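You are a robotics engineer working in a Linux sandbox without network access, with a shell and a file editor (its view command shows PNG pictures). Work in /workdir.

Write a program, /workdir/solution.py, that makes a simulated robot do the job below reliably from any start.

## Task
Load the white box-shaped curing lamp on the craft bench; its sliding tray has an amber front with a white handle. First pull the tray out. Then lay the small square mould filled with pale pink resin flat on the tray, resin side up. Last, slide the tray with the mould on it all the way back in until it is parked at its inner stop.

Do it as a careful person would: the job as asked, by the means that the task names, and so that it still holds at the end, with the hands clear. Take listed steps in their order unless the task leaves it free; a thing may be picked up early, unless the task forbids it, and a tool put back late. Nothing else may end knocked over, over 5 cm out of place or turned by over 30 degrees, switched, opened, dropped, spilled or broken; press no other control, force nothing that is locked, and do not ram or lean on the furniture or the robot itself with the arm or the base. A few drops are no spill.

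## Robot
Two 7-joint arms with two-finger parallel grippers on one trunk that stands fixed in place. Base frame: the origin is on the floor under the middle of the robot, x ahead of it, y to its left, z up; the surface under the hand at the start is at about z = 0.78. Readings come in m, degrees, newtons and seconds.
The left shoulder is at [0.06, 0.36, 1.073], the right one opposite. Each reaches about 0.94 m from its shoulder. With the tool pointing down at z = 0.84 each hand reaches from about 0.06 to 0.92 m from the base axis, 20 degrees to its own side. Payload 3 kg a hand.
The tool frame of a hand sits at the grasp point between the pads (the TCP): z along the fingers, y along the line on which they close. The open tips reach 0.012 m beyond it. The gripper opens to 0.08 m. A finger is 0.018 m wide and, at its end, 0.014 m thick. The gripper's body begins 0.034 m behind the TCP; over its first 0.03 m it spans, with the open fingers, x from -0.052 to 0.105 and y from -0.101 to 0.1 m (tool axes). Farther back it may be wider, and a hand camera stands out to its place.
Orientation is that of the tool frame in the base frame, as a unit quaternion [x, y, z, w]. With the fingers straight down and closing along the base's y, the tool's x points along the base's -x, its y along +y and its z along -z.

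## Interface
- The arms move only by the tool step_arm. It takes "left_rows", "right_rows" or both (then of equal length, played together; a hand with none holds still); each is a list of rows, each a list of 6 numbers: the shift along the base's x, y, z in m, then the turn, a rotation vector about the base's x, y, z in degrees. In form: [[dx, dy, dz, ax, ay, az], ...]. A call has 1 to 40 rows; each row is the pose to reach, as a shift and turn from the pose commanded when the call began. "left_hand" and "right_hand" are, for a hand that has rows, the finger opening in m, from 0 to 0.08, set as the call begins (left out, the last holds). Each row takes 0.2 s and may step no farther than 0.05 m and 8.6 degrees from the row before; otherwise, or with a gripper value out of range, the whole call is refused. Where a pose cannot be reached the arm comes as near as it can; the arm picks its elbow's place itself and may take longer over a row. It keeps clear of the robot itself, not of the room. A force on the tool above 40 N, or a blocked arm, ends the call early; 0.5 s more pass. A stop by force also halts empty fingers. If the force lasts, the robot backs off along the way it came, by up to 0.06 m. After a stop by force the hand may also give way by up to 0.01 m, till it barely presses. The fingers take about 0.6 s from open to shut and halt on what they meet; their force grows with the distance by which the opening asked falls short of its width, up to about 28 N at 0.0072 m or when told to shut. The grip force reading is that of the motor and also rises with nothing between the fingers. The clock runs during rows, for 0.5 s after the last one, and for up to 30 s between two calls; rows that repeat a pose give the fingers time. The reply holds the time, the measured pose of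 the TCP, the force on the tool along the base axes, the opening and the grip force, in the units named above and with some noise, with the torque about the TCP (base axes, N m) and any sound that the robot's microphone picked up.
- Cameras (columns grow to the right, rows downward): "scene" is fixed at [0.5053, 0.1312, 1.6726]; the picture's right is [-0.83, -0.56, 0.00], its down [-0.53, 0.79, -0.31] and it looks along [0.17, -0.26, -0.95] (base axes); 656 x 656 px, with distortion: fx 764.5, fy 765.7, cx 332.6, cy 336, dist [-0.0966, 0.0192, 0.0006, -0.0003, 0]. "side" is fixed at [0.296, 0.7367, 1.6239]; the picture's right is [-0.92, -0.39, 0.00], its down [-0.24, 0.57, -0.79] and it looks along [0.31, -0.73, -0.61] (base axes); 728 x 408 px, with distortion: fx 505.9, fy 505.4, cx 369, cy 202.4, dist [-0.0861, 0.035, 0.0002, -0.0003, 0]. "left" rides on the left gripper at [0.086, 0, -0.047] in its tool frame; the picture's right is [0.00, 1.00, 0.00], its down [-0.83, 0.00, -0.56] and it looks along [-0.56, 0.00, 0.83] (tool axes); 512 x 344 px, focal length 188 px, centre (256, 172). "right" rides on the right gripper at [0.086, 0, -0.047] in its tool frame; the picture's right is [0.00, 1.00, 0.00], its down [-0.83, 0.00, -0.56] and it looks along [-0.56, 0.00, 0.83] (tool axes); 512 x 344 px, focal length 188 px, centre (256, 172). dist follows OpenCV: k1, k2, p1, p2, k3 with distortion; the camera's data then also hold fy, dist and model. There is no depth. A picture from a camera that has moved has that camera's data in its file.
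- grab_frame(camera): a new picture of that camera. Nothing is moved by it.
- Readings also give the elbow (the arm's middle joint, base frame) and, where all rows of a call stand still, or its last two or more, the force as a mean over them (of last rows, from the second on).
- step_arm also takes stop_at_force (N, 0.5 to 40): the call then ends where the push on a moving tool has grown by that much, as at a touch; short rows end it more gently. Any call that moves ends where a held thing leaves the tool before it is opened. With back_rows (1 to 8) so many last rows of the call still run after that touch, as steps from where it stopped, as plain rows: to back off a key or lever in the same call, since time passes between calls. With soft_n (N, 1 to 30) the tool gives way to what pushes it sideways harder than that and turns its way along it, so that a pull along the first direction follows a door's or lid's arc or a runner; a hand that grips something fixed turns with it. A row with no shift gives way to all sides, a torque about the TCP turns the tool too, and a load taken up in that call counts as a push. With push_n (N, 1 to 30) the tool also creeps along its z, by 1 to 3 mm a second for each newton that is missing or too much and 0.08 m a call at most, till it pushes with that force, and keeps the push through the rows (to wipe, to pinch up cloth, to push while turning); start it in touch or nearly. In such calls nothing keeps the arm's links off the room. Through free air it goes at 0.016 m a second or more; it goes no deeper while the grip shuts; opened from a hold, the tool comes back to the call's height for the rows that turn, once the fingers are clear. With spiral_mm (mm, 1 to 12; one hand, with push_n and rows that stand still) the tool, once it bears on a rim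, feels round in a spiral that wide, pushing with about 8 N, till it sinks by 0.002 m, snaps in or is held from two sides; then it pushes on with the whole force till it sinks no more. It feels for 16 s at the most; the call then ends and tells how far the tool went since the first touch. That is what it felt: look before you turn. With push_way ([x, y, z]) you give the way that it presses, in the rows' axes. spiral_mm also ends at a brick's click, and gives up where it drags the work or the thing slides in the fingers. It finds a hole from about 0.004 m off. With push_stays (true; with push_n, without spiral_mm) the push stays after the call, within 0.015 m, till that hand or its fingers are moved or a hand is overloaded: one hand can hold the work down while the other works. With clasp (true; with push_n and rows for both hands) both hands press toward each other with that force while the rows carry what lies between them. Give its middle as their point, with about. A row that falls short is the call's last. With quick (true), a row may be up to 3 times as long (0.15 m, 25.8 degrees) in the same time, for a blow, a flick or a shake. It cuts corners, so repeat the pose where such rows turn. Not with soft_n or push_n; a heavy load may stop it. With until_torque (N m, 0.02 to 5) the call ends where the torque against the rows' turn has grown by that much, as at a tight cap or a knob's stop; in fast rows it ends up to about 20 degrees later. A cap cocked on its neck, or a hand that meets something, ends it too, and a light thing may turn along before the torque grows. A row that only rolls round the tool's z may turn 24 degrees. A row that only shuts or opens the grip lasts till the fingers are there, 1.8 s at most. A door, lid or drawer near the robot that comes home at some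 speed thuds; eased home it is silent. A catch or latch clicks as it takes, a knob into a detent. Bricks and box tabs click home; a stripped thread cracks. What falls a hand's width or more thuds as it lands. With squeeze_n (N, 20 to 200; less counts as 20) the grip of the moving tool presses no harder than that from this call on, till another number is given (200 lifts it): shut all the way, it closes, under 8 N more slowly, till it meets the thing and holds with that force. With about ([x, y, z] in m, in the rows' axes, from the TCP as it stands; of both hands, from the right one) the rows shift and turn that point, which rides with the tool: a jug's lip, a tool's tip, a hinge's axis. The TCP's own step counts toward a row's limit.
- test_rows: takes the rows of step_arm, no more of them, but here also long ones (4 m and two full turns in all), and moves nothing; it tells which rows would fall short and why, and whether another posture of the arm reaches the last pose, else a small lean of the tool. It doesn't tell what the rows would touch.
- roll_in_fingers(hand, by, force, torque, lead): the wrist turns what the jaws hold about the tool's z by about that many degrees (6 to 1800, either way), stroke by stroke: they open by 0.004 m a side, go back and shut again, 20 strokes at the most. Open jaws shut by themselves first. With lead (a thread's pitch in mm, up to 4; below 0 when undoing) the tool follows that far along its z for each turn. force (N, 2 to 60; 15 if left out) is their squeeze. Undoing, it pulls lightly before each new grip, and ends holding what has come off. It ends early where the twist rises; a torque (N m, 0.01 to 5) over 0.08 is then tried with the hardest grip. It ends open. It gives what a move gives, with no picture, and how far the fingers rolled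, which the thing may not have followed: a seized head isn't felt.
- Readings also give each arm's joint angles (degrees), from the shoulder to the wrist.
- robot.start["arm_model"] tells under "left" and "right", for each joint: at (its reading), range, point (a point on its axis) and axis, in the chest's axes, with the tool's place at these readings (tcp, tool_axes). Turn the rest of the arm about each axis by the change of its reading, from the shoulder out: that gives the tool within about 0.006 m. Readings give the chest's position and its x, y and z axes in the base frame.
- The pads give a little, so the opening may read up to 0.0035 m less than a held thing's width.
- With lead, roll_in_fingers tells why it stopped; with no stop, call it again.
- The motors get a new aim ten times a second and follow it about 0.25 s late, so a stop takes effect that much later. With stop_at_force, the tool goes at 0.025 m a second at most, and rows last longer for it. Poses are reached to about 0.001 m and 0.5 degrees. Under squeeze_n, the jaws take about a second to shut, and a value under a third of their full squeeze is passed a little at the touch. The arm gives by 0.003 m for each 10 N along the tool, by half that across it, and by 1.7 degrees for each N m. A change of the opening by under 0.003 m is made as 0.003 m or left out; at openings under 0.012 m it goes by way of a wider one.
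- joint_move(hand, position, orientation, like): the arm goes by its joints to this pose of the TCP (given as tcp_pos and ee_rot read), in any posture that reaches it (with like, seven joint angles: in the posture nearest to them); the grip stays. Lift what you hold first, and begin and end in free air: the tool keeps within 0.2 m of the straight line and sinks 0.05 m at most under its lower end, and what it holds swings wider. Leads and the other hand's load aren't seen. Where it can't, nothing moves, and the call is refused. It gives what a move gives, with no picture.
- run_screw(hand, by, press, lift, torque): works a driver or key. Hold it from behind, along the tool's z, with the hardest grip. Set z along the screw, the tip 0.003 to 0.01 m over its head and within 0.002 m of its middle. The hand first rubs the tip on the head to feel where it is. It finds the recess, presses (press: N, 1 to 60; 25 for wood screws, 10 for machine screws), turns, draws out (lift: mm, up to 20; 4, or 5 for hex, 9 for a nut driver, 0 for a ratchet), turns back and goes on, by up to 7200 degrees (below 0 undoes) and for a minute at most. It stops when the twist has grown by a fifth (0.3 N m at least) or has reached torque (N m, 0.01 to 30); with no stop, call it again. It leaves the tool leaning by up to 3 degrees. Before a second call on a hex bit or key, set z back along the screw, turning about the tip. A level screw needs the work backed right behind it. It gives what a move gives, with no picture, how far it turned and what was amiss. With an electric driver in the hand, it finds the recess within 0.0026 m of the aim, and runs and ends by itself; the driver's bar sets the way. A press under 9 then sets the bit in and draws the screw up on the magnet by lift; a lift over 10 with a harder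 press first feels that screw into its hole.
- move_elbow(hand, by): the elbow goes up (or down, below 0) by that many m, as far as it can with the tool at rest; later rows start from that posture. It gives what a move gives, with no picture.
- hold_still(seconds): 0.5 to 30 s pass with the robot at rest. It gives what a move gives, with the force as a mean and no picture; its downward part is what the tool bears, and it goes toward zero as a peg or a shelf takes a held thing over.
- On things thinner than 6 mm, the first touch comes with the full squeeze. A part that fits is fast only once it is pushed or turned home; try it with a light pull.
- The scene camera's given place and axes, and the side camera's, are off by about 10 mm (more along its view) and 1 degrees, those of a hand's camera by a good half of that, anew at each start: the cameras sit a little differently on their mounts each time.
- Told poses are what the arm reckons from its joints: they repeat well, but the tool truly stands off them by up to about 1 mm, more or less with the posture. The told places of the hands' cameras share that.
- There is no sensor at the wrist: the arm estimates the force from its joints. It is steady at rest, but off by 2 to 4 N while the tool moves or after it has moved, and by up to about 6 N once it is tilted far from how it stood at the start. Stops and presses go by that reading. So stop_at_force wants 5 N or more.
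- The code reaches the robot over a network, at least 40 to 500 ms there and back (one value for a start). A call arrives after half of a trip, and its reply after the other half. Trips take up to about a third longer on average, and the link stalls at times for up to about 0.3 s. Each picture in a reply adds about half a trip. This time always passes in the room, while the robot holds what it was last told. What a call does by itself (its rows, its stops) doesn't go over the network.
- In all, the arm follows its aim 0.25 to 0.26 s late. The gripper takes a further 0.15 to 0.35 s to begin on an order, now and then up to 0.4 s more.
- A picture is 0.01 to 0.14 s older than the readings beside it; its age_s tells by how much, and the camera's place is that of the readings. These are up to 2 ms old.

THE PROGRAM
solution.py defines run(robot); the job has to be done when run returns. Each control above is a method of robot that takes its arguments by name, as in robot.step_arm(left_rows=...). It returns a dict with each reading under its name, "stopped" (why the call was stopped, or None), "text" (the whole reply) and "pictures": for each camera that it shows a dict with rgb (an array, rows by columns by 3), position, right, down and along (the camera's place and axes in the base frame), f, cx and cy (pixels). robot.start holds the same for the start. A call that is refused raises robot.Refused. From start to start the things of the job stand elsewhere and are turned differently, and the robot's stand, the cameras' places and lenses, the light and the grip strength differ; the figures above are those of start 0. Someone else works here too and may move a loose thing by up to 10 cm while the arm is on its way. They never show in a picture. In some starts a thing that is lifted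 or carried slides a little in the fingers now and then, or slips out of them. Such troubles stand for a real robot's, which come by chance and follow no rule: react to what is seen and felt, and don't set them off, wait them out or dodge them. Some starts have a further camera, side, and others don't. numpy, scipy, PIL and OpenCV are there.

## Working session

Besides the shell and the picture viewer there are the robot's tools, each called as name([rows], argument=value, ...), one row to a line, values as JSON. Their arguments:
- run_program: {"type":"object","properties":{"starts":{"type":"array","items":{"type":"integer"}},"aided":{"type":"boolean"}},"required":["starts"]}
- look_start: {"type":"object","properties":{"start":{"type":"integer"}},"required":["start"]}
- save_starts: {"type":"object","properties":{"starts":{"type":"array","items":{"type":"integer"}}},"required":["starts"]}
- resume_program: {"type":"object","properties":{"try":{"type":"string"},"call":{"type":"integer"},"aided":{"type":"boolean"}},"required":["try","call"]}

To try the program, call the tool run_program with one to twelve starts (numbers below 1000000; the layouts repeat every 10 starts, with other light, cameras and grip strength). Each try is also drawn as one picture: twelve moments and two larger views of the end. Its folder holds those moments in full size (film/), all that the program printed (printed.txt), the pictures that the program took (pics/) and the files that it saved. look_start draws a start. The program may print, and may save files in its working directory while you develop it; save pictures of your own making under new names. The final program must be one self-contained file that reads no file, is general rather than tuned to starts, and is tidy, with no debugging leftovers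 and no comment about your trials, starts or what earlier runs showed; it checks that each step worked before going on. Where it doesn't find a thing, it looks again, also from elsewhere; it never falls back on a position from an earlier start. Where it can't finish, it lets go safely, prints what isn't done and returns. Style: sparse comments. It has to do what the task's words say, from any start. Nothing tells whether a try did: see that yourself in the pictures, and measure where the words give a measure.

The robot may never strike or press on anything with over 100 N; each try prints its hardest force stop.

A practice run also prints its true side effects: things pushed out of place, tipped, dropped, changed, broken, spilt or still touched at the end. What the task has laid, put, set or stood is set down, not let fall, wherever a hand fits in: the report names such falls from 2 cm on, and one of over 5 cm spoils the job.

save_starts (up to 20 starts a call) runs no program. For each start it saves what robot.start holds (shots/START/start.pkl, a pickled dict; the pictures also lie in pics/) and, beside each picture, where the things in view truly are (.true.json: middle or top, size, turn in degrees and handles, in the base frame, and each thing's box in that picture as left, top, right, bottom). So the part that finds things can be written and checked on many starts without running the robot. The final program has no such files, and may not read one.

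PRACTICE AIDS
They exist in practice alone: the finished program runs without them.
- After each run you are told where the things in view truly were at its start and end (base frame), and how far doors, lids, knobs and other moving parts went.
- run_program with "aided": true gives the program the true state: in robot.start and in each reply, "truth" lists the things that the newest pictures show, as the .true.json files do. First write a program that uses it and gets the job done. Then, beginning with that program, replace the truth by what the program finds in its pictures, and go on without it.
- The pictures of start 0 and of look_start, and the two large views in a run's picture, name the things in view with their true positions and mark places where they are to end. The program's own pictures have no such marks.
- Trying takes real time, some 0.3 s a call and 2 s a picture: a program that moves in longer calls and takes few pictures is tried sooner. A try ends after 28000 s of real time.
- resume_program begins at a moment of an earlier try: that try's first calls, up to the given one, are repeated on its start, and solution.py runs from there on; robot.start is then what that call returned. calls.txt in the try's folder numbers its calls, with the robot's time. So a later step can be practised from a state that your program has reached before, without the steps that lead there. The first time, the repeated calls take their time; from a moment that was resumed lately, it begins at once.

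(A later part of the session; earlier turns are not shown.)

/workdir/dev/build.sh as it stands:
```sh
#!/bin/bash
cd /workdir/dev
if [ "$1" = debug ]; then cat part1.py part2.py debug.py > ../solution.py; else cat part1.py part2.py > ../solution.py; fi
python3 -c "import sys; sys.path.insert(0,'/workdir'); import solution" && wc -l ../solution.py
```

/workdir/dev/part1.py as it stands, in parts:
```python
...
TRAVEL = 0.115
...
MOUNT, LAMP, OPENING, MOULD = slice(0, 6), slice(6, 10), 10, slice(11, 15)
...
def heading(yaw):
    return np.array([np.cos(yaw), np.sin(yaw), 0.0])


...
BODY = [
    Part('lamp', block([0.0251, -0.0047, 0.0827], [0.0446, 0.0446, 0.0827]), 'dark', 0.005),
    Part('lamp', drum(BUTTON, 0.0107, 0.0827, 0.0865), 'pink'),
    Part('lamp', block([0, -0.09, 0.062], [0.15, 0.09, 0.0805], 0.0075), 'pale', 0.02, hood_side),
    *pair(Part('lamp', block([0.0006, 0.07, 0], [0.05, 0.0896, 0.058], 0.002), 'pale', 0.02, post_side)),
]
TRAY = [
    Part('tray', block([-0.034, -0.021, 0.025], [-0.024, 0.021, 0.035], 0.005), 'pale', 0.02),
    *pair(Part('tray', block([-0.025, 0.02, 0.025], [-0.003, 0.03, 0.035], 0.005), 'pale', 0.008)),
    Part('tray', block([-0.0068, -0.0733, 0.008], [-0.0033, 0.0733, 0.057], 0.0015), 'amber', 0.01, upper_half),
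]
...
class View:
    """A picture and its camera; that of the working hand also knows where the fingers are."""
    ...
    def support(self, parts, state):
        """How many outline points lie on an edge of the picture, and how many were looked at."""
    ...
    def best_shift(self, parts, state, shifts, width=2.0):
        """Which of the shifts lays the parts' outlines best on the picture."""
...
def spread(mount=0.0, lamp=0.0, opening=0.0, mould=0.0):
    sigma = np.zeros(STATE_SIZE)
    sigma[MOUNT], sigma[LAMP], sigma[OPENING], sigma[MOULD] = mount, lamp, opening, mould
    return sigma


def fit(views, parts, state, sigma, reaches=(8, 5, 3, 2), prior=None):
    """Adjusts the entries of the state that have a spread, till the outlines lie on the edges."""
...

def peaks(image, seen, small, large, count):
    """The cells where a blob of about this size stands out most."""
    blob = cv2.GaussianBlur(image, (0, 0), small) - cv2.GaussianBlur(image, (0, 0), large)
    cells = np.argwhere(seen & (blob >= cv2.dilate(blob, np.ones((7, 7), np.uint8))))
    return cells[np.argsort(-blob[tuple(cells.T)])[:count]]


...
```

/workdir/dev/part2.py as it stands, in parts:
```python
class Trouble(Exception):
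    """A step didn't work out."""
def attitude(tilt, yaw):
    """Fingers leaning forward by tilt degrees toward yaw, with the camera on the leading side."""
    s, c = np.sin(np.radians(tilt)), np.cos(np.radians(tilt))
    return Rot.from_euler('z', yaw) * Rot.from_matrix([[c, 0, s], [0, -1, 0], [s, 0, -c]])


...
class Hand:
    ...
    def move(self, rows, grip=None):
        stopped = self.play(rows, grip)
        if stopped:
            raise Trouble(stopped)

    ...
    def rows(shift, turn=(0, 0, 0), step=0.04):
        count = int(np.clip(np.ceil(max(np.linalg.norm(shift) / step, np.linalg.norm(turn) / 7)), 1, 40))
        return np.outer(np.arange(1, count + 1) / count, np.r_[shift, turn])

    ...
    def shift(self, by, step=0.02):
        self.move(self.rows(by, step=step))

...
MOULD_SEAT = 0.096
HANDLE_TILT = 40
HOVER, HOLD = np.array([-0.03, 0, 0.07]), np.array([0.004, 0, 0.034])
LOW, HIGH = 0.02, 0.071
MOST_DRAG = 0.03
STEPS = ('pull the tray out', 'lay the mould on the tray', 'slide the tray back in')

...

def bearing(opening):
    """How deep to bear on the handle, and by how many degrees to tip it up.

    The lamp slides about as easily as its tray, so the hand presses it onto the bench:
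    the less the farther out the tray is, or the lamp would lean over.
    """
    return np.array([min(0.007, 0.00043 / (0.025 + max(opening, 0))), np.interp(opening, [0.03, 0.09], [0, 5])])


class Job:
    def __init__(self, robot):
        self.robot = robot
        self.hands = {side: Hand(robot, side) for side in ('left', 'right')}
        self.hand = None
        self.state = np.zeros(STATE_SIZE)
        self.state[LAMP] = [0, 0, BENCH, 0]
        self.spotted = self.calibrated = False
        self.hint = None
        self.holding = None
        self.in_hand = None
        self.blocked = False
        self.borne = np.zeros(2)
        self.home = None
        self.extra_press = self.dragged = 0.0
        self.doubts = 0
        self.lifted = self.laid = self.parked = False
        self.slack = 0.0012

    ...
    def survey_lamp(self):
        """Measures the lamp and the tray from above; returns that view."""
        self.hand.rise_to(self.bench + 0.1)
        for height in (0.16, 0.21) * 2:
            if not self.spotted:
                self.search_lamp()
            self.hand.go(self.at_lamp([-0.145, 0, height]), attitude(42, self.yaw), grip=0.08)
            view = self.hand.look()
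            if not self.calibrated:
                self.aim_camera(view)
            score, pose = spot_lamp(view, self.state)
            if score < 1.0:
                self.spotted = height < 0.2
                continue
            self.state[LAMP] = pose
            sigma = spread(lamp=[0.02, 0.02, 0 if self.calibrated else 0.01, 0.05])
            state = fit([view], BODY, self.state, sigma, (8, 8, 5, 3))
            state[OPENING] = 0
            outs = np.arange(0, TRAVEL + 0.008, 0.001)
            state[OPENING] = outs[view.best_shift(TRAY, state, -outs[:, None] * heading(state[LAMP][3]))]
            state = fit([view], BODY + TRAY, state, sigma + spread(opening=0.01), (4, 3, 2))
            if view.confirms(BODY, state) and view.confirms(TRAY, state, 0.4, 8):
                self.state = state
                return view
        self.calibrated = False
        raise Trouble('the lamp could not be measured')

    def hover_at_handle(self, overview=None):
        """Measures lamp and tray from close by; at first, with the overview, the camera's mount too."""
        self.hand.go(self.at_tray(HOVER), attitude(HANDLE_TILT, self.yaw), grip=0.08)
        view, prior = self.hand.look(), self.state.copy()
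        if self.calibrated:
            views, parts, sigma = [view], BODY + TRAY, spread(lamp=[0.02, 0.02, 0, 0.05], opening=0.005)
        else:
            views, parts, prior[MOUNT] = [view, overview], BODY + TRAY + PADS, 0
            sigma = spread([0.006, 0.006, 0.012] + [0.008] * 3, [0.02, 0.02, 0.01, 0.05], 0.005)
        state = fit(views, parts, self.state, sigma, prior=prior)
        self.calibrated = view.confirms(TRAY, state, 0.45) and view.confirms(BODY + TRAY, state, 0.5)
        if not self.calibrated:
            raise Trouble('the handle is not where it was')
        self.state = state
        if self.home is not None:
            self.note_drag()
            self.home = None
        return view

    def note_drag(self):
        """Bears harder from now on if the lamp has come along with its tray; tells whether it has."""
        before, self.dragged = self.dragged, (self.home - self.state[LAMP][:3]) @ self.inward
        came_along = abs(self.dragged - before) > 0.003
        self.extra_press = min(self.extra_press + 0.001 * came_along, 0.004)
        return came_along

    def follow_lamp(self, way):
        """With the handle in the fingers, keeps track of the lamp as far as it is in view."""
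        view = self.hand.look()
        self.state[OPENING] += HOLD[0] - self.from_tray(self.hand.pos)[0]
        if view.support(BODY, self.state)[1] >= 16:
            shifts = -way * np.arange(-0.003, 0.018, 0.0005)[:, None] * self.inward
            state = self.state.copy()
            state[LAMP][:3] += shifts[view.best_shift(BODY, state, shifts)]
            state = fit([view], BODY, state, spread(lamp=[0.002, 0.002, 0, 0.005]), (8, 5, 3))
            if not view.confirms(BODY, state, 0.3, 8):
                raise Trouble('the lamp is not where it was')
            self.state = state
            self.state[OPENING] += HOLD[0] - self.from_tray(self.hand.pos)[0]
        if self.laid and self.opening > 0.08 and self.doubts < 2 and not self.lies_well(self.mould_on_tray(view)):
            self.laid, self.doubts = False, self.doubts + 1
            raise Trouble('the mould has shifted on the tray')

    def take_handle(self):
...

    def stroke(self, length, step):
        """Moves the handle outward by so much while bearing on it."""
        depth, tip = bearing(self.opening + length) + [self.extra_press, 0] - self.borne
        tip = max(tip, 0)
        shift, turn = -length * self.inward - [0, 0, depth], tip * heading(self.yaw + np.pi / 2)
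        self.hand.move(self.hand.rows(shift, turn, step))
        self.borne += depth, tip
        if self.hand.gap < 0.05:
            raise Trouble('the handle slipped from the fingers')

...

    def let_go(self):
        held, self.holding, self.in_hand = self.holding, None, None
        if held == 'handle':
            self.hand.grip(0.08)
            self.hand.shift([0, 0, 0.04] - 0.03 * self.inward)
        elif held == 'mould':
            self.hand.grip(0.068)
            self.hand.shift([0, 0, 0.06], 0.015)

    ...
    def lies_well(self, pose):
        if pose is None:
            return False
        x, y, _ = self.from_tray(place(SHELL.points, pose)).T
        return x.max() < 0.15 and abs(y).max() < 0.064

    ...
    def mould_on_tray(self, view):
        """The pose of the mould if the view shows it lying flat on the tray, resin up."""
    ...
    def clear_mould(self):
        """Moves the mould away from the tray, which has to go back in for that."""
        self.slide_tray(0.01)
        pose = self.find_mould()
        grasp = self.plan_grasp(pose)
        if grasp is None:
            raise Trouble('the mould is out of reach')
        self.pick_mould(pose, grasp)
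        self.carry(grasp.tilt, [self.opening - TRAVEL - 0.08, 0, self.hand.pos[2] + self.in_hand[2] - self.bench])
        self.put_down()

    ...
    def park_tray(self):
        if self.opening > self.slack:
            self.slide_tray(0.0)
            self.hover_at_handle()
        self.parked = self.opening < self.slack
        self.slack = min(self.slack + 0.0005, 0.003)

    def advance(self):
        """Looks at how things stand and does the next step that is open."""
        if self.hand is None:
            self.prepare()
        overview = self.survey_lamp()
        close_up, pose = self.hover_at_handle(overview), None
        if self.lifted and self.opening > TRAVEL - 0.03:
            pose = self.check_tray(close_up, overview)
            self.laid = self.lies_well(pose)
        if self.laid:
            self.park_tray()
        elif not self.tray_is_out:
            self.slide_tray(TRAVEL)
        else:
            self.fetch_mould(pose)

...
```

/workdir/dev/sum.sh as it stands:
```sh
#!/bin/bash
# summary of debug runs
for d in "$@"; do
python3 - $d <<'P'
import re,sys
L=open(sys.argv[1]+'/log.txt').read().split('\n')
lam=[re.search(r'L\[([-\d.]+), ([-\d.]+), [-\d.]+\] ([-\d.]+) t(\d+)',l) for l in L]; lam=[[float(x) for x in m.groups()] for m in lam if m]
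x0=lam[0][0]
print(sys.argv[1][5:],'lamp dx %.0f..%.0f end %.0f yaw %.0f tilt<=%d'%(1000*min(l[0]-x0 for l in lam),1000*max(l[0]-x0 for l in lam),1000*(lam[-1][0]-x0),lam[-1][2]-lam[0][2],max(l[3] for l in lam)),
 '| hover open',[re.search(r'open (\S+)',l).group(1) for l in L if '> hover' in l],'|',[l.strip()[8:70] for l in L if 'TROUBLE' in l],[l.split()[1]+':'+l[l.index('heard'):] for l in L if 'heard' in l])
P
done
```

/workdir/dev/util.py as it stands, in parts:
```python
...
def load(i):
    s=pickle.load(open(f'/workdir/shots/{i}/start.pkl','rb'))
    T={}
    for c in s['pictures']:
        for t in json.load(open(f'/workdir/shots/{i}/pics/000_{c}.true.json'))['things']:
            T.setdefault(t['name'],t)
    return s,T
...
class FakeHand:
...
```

View /tmp/a.png

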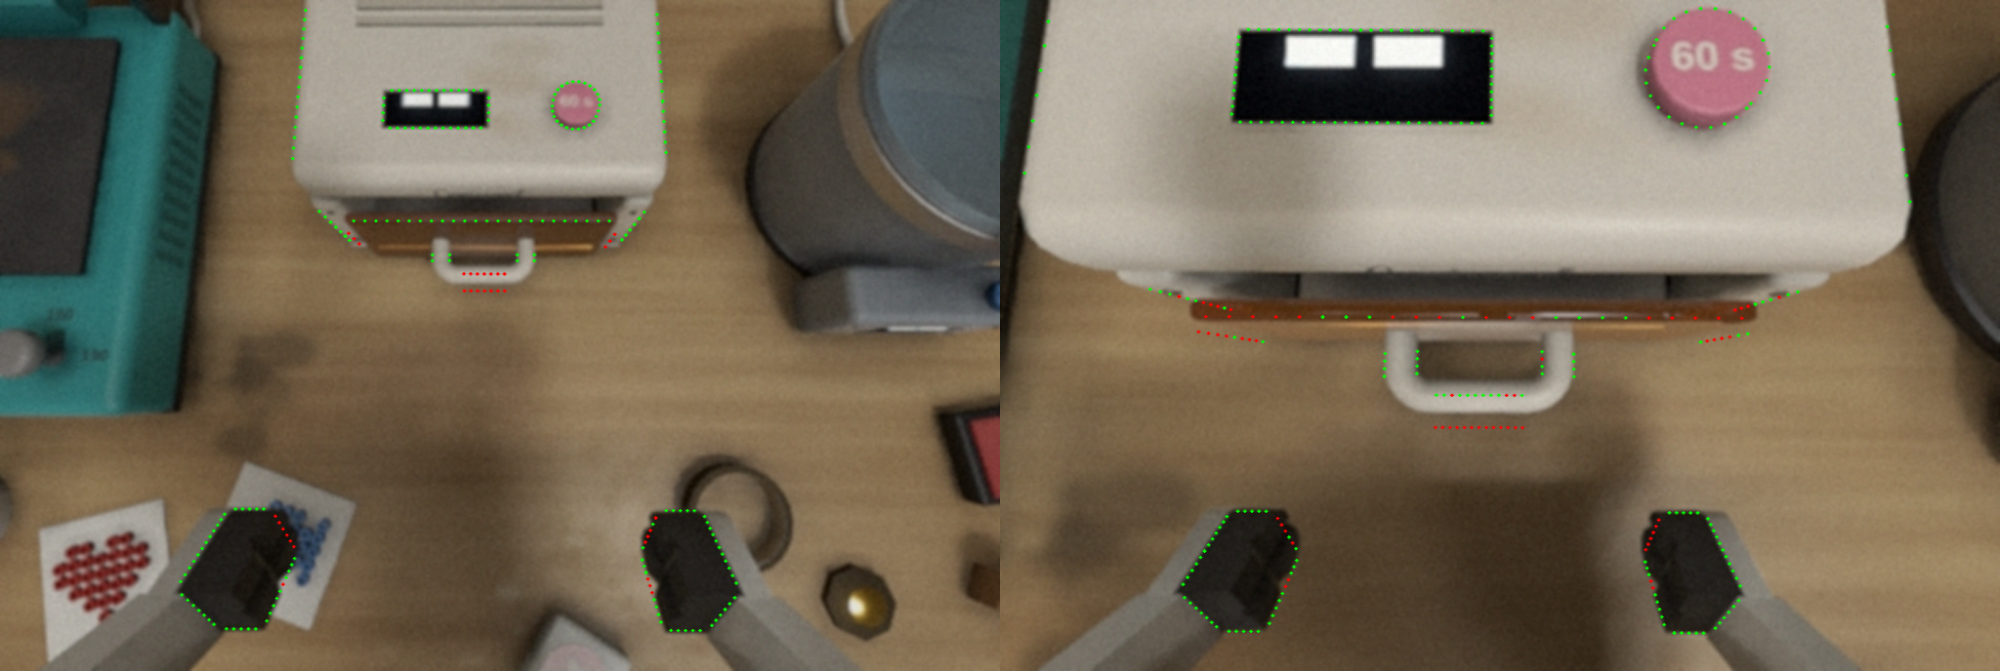

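```bash
cd /workdir; cat > dev/t7.py <<'E'
import sys,glob; sys.path.insert(0,'dev')
from util import *
from part1 import *
GRIP=TRAY[:3]
res={}
for d in sorted(glob.glob('runs/00[78]_start2[0-79]')+glob.glob('runs/01[012]_*')):
    S=pickle.load(open(d+'/shots.pkl','rb')); cal=[s for s in S if s['tag']=='follow_lamp'][0]['est']; n=0
    for i,s in enumerate(S):
        if s['tag'] not in('survey_lamp','hover_at_handle') or 'uv lamp' not in s['truth']: continue
        n+=1
        if n>9: break
        v=View(s['pic'],FakeHand(s['state'])); T=s['truth']['curing tray']; L=s['truth']['uv lamp']
        for dz in (0,0.002,-0.002):
            st=cal[:15].copy(); st[6]=L['centre'][0]-0.075; st[7]=L['centre'][1]; st[9]=np.radians(L['yaw']+90); st[8]+=dz
            st[10]=T['now']; st=fit([v],BODY,st,spread(lamp=[0.02,0.02,0,0.05]),(8,5,3))
            for name,P in (('tray',TRAY),('grip',GRIP),('both',GRIP+TRAY),('3x',2*GRIP+TRAY)):
                s2=st.copy()
                if s['tag']=='survey_lamp': s2[10]=0; outs=np.arange(-0.004,TRAVEL+0.008,0.001)
                else: s2[10]+=0.004; outs=np.arange(-0.01,0.0101,0.0005)
                s2[10]+=outs[v.best_shift(P,s2,-outs[:,None]*heading(s2[9]))]
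                e0=s2[10]-T['now']
                s2=fit([v],BODY+TRAY,s2,spread(lamp=[0.02,0.02,0,0.05],opening=0.005),(4,3,2))
                h,t=v.support(TRAY,s2); hg,tg=v.support(GRIP,s2)
                res.setdefault((s['tag'],name,dz==0),[]).append((e0*1000,(s2[10]-T['now'])*1000,h/t,hg/max(tg,1)))
for k,r in sorted(res.items()):
    r=np.array(r); print(k,len(r),'search',np.percentile(abs(r[:,0]),[50,95,100]).round(1),'fit',np.percentile(abs(r[:,1]),[50,95,100]).round(1),'tray sup',np.percentile(r[:,2],[0,5,50]).round(2),'grip sup',np.percentile(r[:,3],[0,5,50]).round(2))
E
python3 dev/t7.py
```

```text
('hover_at_handle', '3x', False) 130 search [0.5 2.  2.5] fit [0.5 2.  2.4] tray sup [0.59 0.75 0.87] grip sup [0.4  0.71 0.97]
('hover_at_handle', '3x', True) 65 search [0.5 1.  1. ] fit [0.2 0.8 0.9] tray sup [0.65 0.79 0.89] grip sup [0.82 0.94 1.  ]
('hover_at_handle', 'both', False) 130 search [0.5 2.  2.5] fit [0.5 2.  2.4] tray sup [0.59 0.74 0.87] grip sup [0.4  0.71 0.97]
('hover_at_handle', 'both', True) 65 search [0.5 1.  1. ] fit [0.2 0.8 0.9] tray sup [0.65 0.79 0.89] grip sup [0.82 0.94 1.  ]
('hover_at_handle', 'grip', False) 130 search [0.5 2.5 2.5] fit [0.5 2.  2.4] tray sup [0.61 0.74 0.87] grip sup [0.55 0.71 0.97]
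('hover_at_handle', 'grip', True) 65 search [0.5 1.  1. ] fit [0.2 0.8 0.9] tray sup [0.65 0.79 0.89] grip sup [0.82 0.94 1.  ]
('hover_at_handle', 'tray', False) 130 search [0.5 2.  2.5] fit [0.5 2.  2.4] tray sup [0.59 0.75 0.87] grip sup [0.4  0.71 0.97]
('hover_at_handle', 'tray', True) 65 search [0.5 1.  1. ] fit [0.2 0.8 0.9] tray sup [0.65 0.8  0.89] grip sup [0.82 0.94 1.  ]
('survey_lamp', '3x', False) 132 search [1.  3.6 5.8] fit [1.  3.8 4.8] tray sup [0.52 0.56 0.9 ] grip sup [0.23 0.46 1.  ]
('survey_lamp', '3x', True) 66 search [1.  1.7 2. ] fit [0.5 2.1 2.4] tray sup [0.48 0.57 0.91] grip sup [0.24 0.64 1.  ]
('survey_lamp', 'both', False) 132 search [1.  3.6 5.8] fit [1.  3.8 4.8] tray sup [0.52 0.56 0.9 ] grip sup [0.23 0.46 1.  ]
('survey_lamp', 'both', True) 66 search [1.  1.7 2. ] fit [0.6 2.1 2.4] tray sup [0.48 0.59 0.91] grip sup [0.24 0.64 1.  ]
('survey_lamp', 'grip', False) 132 search [1.  3.8 5. ] fit [1.1 3.8 4.8] tray sup [0.48 0.59 0.9 ] grip sup [0.25 0.61 1.  ]
('survey_lamp', 'grip', True) 66 search [1.  1.8 2. ] fit [0.6 2.1 2.4] tray sup [0.48 0.56 0.91] grip sup [0.24 0.64 1.  ]
('survey_lamp', 'tray', False) 132 search [1.  3.6 5.8] fit [1.  3.8 4.8] tray sup [0.52 0.56 0.9 ] grip sup [0.23 0.46 1.  ]
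('survey_lamp', 'tray', True) 66 search [1.  1.7 2. ] fit [0.6 2.1 2.4] tray sup [0.48 0.59 0.91] grip sup [0.24 0.64 1.  ]
```

```bash
cd /workdir/dev; grep -c heard ../runs/008*/log.txt | tr '\n' ' '; python3 - <<'E'
def edit(name):
    global s
    s=open(name).read()
def rep(a,b):
    global s
    assert s.count(a)==1,a
    s=s.replace(a,b)
edit('part1.py')
rep('''def peaks(image''','''def scan_opening(view, state, lo, hi):
    """The state with the tray moved, by lo to hi, to where the picture shows it."""
    state, outs = state.copy(), np.arange(lo, hi, 0.0005)
    state[OPENING] += outs[view.best_shift(TRAY, state, -outs[:, None] * heading(state[LAMP][3]))]
    return state


def peaks(image''')
open('part1.py','w').write(s)
edit('part2.py')
rep("""            outs = np.arange(0, TRAVEL + 0.008, 0.001)
            state[OPENING] = outs[view.best_shift(TRAY, state, -outs[:, None] * heading(state[LAMP][3]))]
""","""            state = scan_opening(view, state, -0.008, TRAVEL + 0.01)
""")
rep("attitude(HANDLE_TILT, self.yaw), grip=0.08)","attitude(40, self.yaw), grip=0.08)")
rep("""        state = fit(views, parts, self.state, sigma, prior=prior)
""","""        state = fit(views, parts, self.state, sigma, (8, 5), prior)
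        state = fit(views, parts, scan_opening(view, state, -0.01, 0.01), sigma, (5, 3, 2), prior)
""")
rep("HANDLE_TILT = 40","HANDLE_TILT = 45")
rep("MOST_DRAG = 0.03\n","MOST_DRAG = {PULL: 0.03, PUSH: 0.012}\n")
rep("LOW, HIGH = 0.02, 0.071\n","LOW, HIGH = 0.02, 0.071\nPULL, PUSH = 1, -1\n")
a=s.index("def bearing("); b=s.index("class Job:")
s=s[:a]+'''def bearing(opening, way):
    """How deep to bear on the handle, and by how many degrees to tip it up.

    The lamp slides about as easily as its tray, so the hand presses it onto the bench:
    the less the farther out the tray is, or the lamp would lean over. A push helps to right it.
    """
    depth = (0.00046 if way == PULL else 0.00072) / (0.025 + max(opening, 0))
    return np.array([min(depth, 0.0075), np.interp(opening, [0.03, 0.09], [0, 5])])


'''+s[b:]
a=s.index("    def stroke(self"); b=s.index("    def let_go(self):")
s=s[:a]+'''    def stroke(self, way, length, step):
        """Moves the handle while bearing on it."""
        hand, start, outward = self.hand, self.hand.pos, -way * self.inward
        depth, tip = bearing(self.opening + way * length, way) + [self.extra_press, 0] - self.borne
        tip = max(tip, 0)
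        hand.move(hand.rows(length * outward - [0, 0, depth], tip * heading(self.yaw + np.pi / 2), step))
        self.borne += depth, tip
        if hand.gap < 0.05:
            raise Trouble('the handle slipped from the fingers')
        if (hand.pos - start) @ outward < length - 0.006:
            raise Trouble('the hand fell short of its aim')

    def overdragged(self, way):
        return way * self.dragged > MOST_DRAG[way]

    def slide_tray(self, way):
        """Moves the tray to its stop; going on past it takes a dragged lamp back."""
        goal, longest = TRAVEL * (way == PULL), 0.008
        self.take_handle()
        self.stroke(way, 0.0, 0.001)
        for _ in range(20):
            self.follow_lamp(way)
            if self.note_drag():
                longest = 0.008
                self.stroke(way, 0.0, 0.001)
            left = way * (goal - self.opening)
            if left < 0.008:
                beyond = max(-way * self.dragged, 0.0025 * (way == PUSH))
                self.stroke(way, left + beyond, 0.0004)
                self.state[OPENING] = goal
                self.state[LAMP][:3] -= way * beyond * self.inward
                break
            if self.overdragged(way):
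                break
            self.stroke(way, min(longest, left - 0.004), 0.003)
            longest = min(longest + 0.004, 0.015)
        self.hand.shift([0, 0, self.borne[0] - 0.0015], 0.001)
        self.let_go()

'''+s[b:]
rep("self.slide_tray(0.01)","self.slide_tray(PUSH)")
rep("""        if self.opening > self.slack:
            self.slide_tray(0.0)
""","""        if self.opening > self.slack:
            self.slide_tray(PULL if self.overdragged(PUSH) and self.opening > 0.008 else PUSH)
""")
rep("            self.slide_tray(TRAVEL)\n","            self.slide_tray(PUSH if self.overdragged(PULL) else PULL)\n")
rep("self.slack = 0.0012","self.slack = 0.0015")
rep("""        if self.laid and self.opening > 0.08 and self.doubts < 2 and not self.lies_well(self.mould_on_tray(view)):
""","""        in_sight = self.laid and way == PUSH and self.opening > 0.08
        if in_sight and self.doubts < 2 and not self.lies_well(self.mould_on_tray(view)):
""")
open('part2.py','w').write(s)
E
./build.sh debug
```

```text
../runs/008_start21/log.txt:0 ../runs/008_start22/log.txt:0 ../runs/008_start24/log.txt:0 ../runs/008_start25/log.txt:0 ../runs/008_start26/log.txt:1 ../runs/008_start27/log.txt:0 ../runs/008_start28/log.txt:0 ../runs/008_start29/log.txt:0 1014 ../solution.py
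```

run_program(starts=[28,5], aided=true)

```text
start 28: the program ran to its end; ended at 134 s after 95 calls; force stops 0; side effects: none; picture: runs/013_start28/film.png
truly, at the start (base frame, m): curing tray middle [0.944, -0.05, 0.797], slid to 0.0 (shut 0.0, open 0.115); filled resin mould middle [0.554, -0.043, 0.785], turned -21.0 degrees; heart bead board middle [0.702, 0.175, 0.783], turned -76.0 degrees; label roll middle [0.738, 0.268, 0.805], turned -90.0 degrees; label roll middle [0.688, 0.32, 0.805], turned -90.0 degrees; fish bead board middle [0.722, 0.075, 0.783], turned -109.0 degrees; heat press heat dial middle [0.832, 0.176, 0.838], turned to 0.0 degrees (shut 0.0, open 180.0); spent label roll middle [0.698, 0.388, 0.805], turned -90.0 degrees; heat press switch middle [0.824, 0.315, 0.83], turned to -0.0 degrees (shut 0.0, open 20.0); brooch middle [0.692, -0.27, 0.785], turned -90.0 degrees; rubber stamp middle [0.695, -0.36, 0.812], turned -112.0 degrees; bangle middle [0.74, -0.2, 0.786], turned -90.0 degrees; pin back middle [0.71, 0.475, 0.786], turned -90.0 degrees; heat press middle [0.933, 0.24, 0.821], turned -90.0 degrees; ink pad middle [0.78, -0.38, 0.787], turned -81.0 degrees; ultrasonic cleaner start button middle [0.864, -0.328, 0.828], slid to -0.0 (shut 0.0, open 0.002)
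truly, at the end (base frame, m): curing tray middle [0.943, -0.05, 0.797], slid to -0.0 (shut 0.0, open 0.115); filled resin mould middle [0.979, -0.052, 0.794], turned -1.0 degrees; fish bead board middle [0.722, 0.075, 0.783], turned -109.0 degrees; uv lamp start button middle [0.944, -0.095, 0.865], slid to -0.0 (shut 0.0, open 0.002); bangle middle [0.74, -0.2, 0.786], turned -90.0 degrees; heat press heat dial middle [0.832, 0.176, 0.838], turned to 0.0 degrees (shut 0.0, open 180.0); heart bead board middle [0.702, 0.175, 0.783], turned -76.0 degrees; uv lamp middle [0.984, -0.051, 0.822], turned -91.0 degrees; brooch middle [0.692, -0.27, 0.785], turned -90.0 degrees; ultrasonic cleaner start button middle [0.864, -0.328, 0.828], slid to -0.0 (shut 0.0, open 0.002); ultrasonic cleaner lid middle [0.944, -0.3, 0.869], turned to -0.0 degrees (shut 0.0, open 100.0); label roll middle [0.738, 0.268, 0.805], turned -90.0 degrees; rubber stamp middle [0.695, -0.36, 0.812], turned -112.0 degrees; ultrasonic cleaner middle [0.94, -0.3, 0.823], turned -90.0 degrees; spent label roll middle [0.698, 0.388, 0.805], turned -90.0 degrees; label roll middle [0.688, 0.32, 0.805], turned -90.0 degrees
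truly, parts that move: curing tray slides from 0 (shut) to 115 (open) mm: 0 at the start, 0 to 113.8 on the way, -0 at the end; heat press heat dial turns from 0 (shut) to 180 (open) degrees: 0 at the start, 0 to 0 on the way, 0 at the end; heat press switch turns from 0 (shut) to 20 (open) degrees: -0 at the start, -0 to -0 on the way, -0 at the end; ultrasonic cleaner start button slides from 0 (shut) to 2 (open) mm: -0 at the start, -0 to -0 on the way, -0 at the end; press lever turns from 0 (shut) to 32 (open) degrees: -0 at the start, -0 to -0 on the way, -0 at the end; ultrasonic cleaner lid turns from 0 (shut) to 100 (open) degrees: -0 at the start, -0 to -0 on the way, -0 at the end; uv lamp start button slides from 0 (shut) to 2 (open) mm: -0 at the start, -0 to -0 on the way, -0 at the end
Done.

start 5: the program ran to its end; ended at 222 s after 186 calls; force stops 0; side effects: none; picture: runs/013_start5/film.png
truly, at the start (base frame, m): curing tray middle [0.894, -0.05, 0.797], slid to 0.0 (shut 0.0, open 0.115); filled resin mould middle [0.605, -0.101, 0.785], turned 58.0 degrees; curing tray bed top [0.915, -0.05, 0.789], turned -90.0 degrees; brooch middle [0.642, -0.27, 0.785], turned -90.0 degrees; rubber stamp middle [0.645, -0.36, 0.812], turned -112.0 degrees; bangle middle [0.69, -0.2, 0.786], turned -90.0 degrees; label roll middle [0.638, 0.32, 0.805], turned -90.0 degrees; label roll middle [0.688, 0.268, 0.805], turned -90.0 degrees; ink pad middle [0.73, -0.38, 0.787], turned -81.0 degrees; heat press switch middle [0.774, 0.315, 0.83], turned to -0.0 degrees (shut 0.0, open 20.0); spent label roll middle [0.648, 0.388, 0.805], turned -90.0 degrees; heat press heat dial middle [0.782, 0.176, 0.838], turned to 0.0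 degrees (shut 0.0, open 180.0); heart bead board middle [0.652, 0.175, 0.783], turned -76.0 degrees; ultrasonic cleaner start button middle [0.814, -0.328, 0.828], slid to -0.0 (shut 0.0, open 0.002); order card middle [0.69, -0.5, 0.78], turned -90.0 degrees; fish bead board middle [0.672, 0.075, 0.783], turned -109.0 degrees
truly, at the end (base frame, m): curing tray middle [0.898, -0.059, 0.797], slid to 0.0 (shut 0.0, open 0.115); filled resin mould middle [0.931, -0.061, 0.794], turned 87.0 degrees; curing tray bed top [0.919, -0.06, 0.789], turned -93.0 degrees; fish bead board middle [0.672, 0.075, 0.783], turned -109.0 degrees; uv lamp start button middle [0.896, -0.104, 0.865], slid to -0.0 (shut 0.0, open 0.002); bangle middle [0.69, -0.2, 0.786], turned -90.0 degrees; heat press heat dial middle [0.782, 0.176, 0.838], turned to 0.0 degrees (shut 0.0, open 180.0); heart bead board middle [0.652, 0.175, 0.783], turned -76.0 degrees; uv lamp middle [0.939, -0.062, 0.822], turned -93.0 degrees; brooch middle [0.642, -0.27, 0.785], turned -90.0 degrees; spent label roll middle [0.648, 0.388, 0.805], turned -90.0 degrees; ultrasonic cleaner start button middle [0.814, -0.328, 0.828], slid to -0.0 (shut 0.0, open 0.002); ultrasonic cleaner lid middle [0.894, -0.3, 0.869], turned to -0.0 degrees (shut 0.0, open 100.0); label roll middle [0.638, 0.32, 0.805], turned -90.0 degrees; label roll middle [0.688, 0.268, 0.805], turned -90.0 degrees; rubber stamp middle [0.645, -0.36, 0.812], turned -112.0 degrees
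truly, parts that move: curing tray slides from 0 (shut) to 115 (open) mm: 0 at the start, 0 to 113.3 on the way, 0 at the end; heat press switch turns from 0 (shut) to 20 (open) degrees: -0 at the start, -0 to -0 on the way, -0 at the end; heat press heat dial turns from 0 (shut) to 180 (open) degrees: 0 at the start, 0 to 0 on the way, 0 at the end; ultrasonic cleaner start button slides from 0 (shut) to 2 (open) mm: -0 at the start, -0 to -0 on the way, -0 at the end; ultrasonic cleaner lid turns from 0 (shut) to 100 (open) degrees: -0 at the start, -0 to -0 on the way, -0 at the end; press lever turns from 0 (shut) to 32 (open) degrees: -0 at the start, -0 to -0 on the way, -0 at the end; uv lamp start button slides from 0 (shut) to 2 (open) mm: -0 at the start, -0 to -0 on the way, -0 at the end
Done.
```

```bash
cd /workdir; dev/sum.sh runs/013*; grep "stroke\|follow_lamp  \|slide_tray" runs/013_start28/log.txt | grep -v shot | sed -E 's/mount.*//; s/M\[[^]]*\] [-0-9.]+ t[0-9]+ //; s/.*follow_lamp.*open/   open/; s/ g 0.05[0-9]*//' | tr '\n' '|' | sed 's/|   open/ open/g' | tr '|' '\n' | cut -c1-170
```

```text
013_start28 lamp dx -4..0 end -1 yaw -1 tilt<=2 | hover open ['0.2', '113.8', '113.7', '0.3'] | [] ['stroke:heard: thud']
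013_start5 lamp dx -13..20 end 4 yaw -3 tilt<=4 | hover open ['0.1', '113.4', '113.3', '112.5', '112.4', '112.8', '112.6', '104.0', '104.0', '104.4', '104.5', '1.0'] | [] []
23.0 stroke [0.8857, -0.0513, 0.8154] F [-7.8, -7.0, 8.6] T-0.0 [0.881, -0.05, 0.81] L[0.985, -0.05, 0.822] -90.0 t0  open 0.5 drag 0.0 x 0 
24.8 stroke [0.8807, -0.0515, 0.8153] F [4.1, -4.5, 8.7] T0.005 [0.876, -0.05, 0.81] L[0.985, -0.05, 0.822] -90.0 t0  open 5.2 drag -0.3 x 0 
26.8 stroke [0.8683, -0.0512, 0.8152] F [4.7, -4.8, 9.2] T0.0171 [0.864, -0.05, 0.81] L[0.985, -0.05, 0.822] -90.0 t0  open 17.6 drag 0.1 x 0 
29.1 stroke [0.8533, -0.0512, 0.8152] F [4.7, -4.6, 8.7] T0.0321 [0.849, -0.05, 0.81] L[0.985, -0.05, 0.822] -90.0 t0  open 32.4 drag 0.1 x 0 
31.5 stroke [0.8382, -0.0511, 0.8151] F [4.5, -3.6, 6.9] T0.0468 [0.834, -0.05, 0.81] L[0.984, -0.05, 0.822] -90.0 t0  open 47.1 drag 0.2 x 0 
33.9 stroke [0.8224, -0.0506, 0.815] F [4.6, -3.5, 6.3] T0.0612 [0.818, -0.049, 0.81] L[0.983, -0.051, 0.822] -91.0 t0  open 61.7 drag 0.7 x 0 
36.3 stroke [0.8076, -0.0502, 0.8145] F [4.6, -2.5, 3.7] T0.0758 [0.803, -0.049, 0.809] L[0.983, -0.051, 0.823] -91.0 t1  open 76.4 drag 1.8 x 0 
38.6 stroke [0.7929, -0.0501, 0.815] F [4.8, -1.7, 5.1] T0.0904 [0.789, -0.049, 0.809] L[0.983, -0.051, 0.822] -91.0 t0  open 91.3 drag 2.0 x 0 
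41.1 stroke [0.778, -0.0499, 0.8149] F [4.6, -2.2, 4.5] T0.105 [0.774, -0.049, 0.809] L[0.983, -0.051, 0.822] -91.0 t0  open 105.9 drag 1.8 x 0 
42.6 stroke [0.7725, -0.0498, 0.815] F [5.3, 0.0, 3.7] T0.1102 [0.768, -0.049, 0.809] L[0.982, -0.051, 0.822] -91.0 t0  open 111.2 drag 2.0 x 0 
45.8 stroke [0.7692, -0.05, 0.8152] F [4.9, -0.9, 3.1] T0.1133 [0.765, -0.049, 0.809] L[0.982, -0.051, 0.822] -91.0 t0 
47.1 slide_tray [0.7686, -0.0499, 0.8159] F [3.1, -1.0, 2.9] T0.1137 [0.764, -0.049, 0.81] L[0.982, -0.051, 0.822] -91.0 t0 
98.8 stroke [0.7697, -0.0492, 0.813] F [-3.0, -2.8, 4.5] T0.1137 [0.764, -0.048, 0.806] L[0.981, -0.051, 0.824] -91.0 t1  open 113.4 drag 2.6 x 0 
100.6 stroke [0.7766, -0.0496, 0.813] F [-6.2, -3.1, 5.6] T0.1068 [0.771, -0.048, 0.806] L[0.981, -0.051, 0.824] -91.0 t2  open 106.3 drag 2.8 x 0 
103.0 stroke [0.7887, -0.0494, 0.8129] F [-6.9, -4.4, 6.1] T0.0945 [0.783, -0.048, 0.806] L[0.981, -0.051, 0.824] -91.0 t2  open 94.0 drag 2.9 x 0 
105.5 stroke [0.8037, -0.0498, 0.813] F [-6.7, -4.3, 8.6] T0.0795 [0.798, -0.049, 0.806] L[0.981, -0.051, 0.824] -91.0 t2  open 78.3 drag 3.1 x 0 
108.1 stroke [0.8191, -0.05, 0.8134] F [-6.9, -4.8, 9.2] T0.064 [0.813, -0.049, 0.807] L[0.981, -0.051, 0.824] -91.0 t2  open 62.9 drag 3.9 x 0 
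110.3 stroke [0.8345, -0.0502, 0.8153] F [-4.3, -5.2, 11.2] T0.0492 [0.829, -0.049, 0.809] L[0.982, -0.051, 0.823] -91.0 t1  open 48.2 drag 3.8 x 0 
112.5 stroke [0.8496, -0.0505, 0.8161] F [-5.9, -3.9, 14.1] T0.0345 [0.844, -0.049, 0.81] L[0.982, -0.051, 0.822] -91.0 t0  open 33.7 drag 3.2 x 0 
114.7 stroke [0.8645, -0.0506, 0.8159] F [-6.4, -4.3, 13.7] T0.0196 [0.859, -0.049, 0.81] L[0.982, -0.051, 0.822] -91.0 t0  open 18.8 drag 2.6 x 0 
116.9 stroke [0.8793, -0.051, 0.816] F [-5.8, -4.1, 11.9] T0.0049 [0.874, -0.05, 0.81] L[0.982, -0.051, 0.822] -91.0 t0  open 4.3 drag 2.6 x 0 
121.7 stroke [0.8859, -0.0502, 0.816] F [-9.7, -3.3, 12.9] T-0.0 [0.88, -0.049, 0.81] L[0.984, -0.051, 0.822] -91.0 t0  heard: thud
123.7 slide_tray [0.8859, -0.0502, 0.816] F [-6.0, -0.5, 4.7] T-0.0 [0.88, -0.049, 0.81] L[0.984, -0.051, 0.822] -91.0 t0 
```

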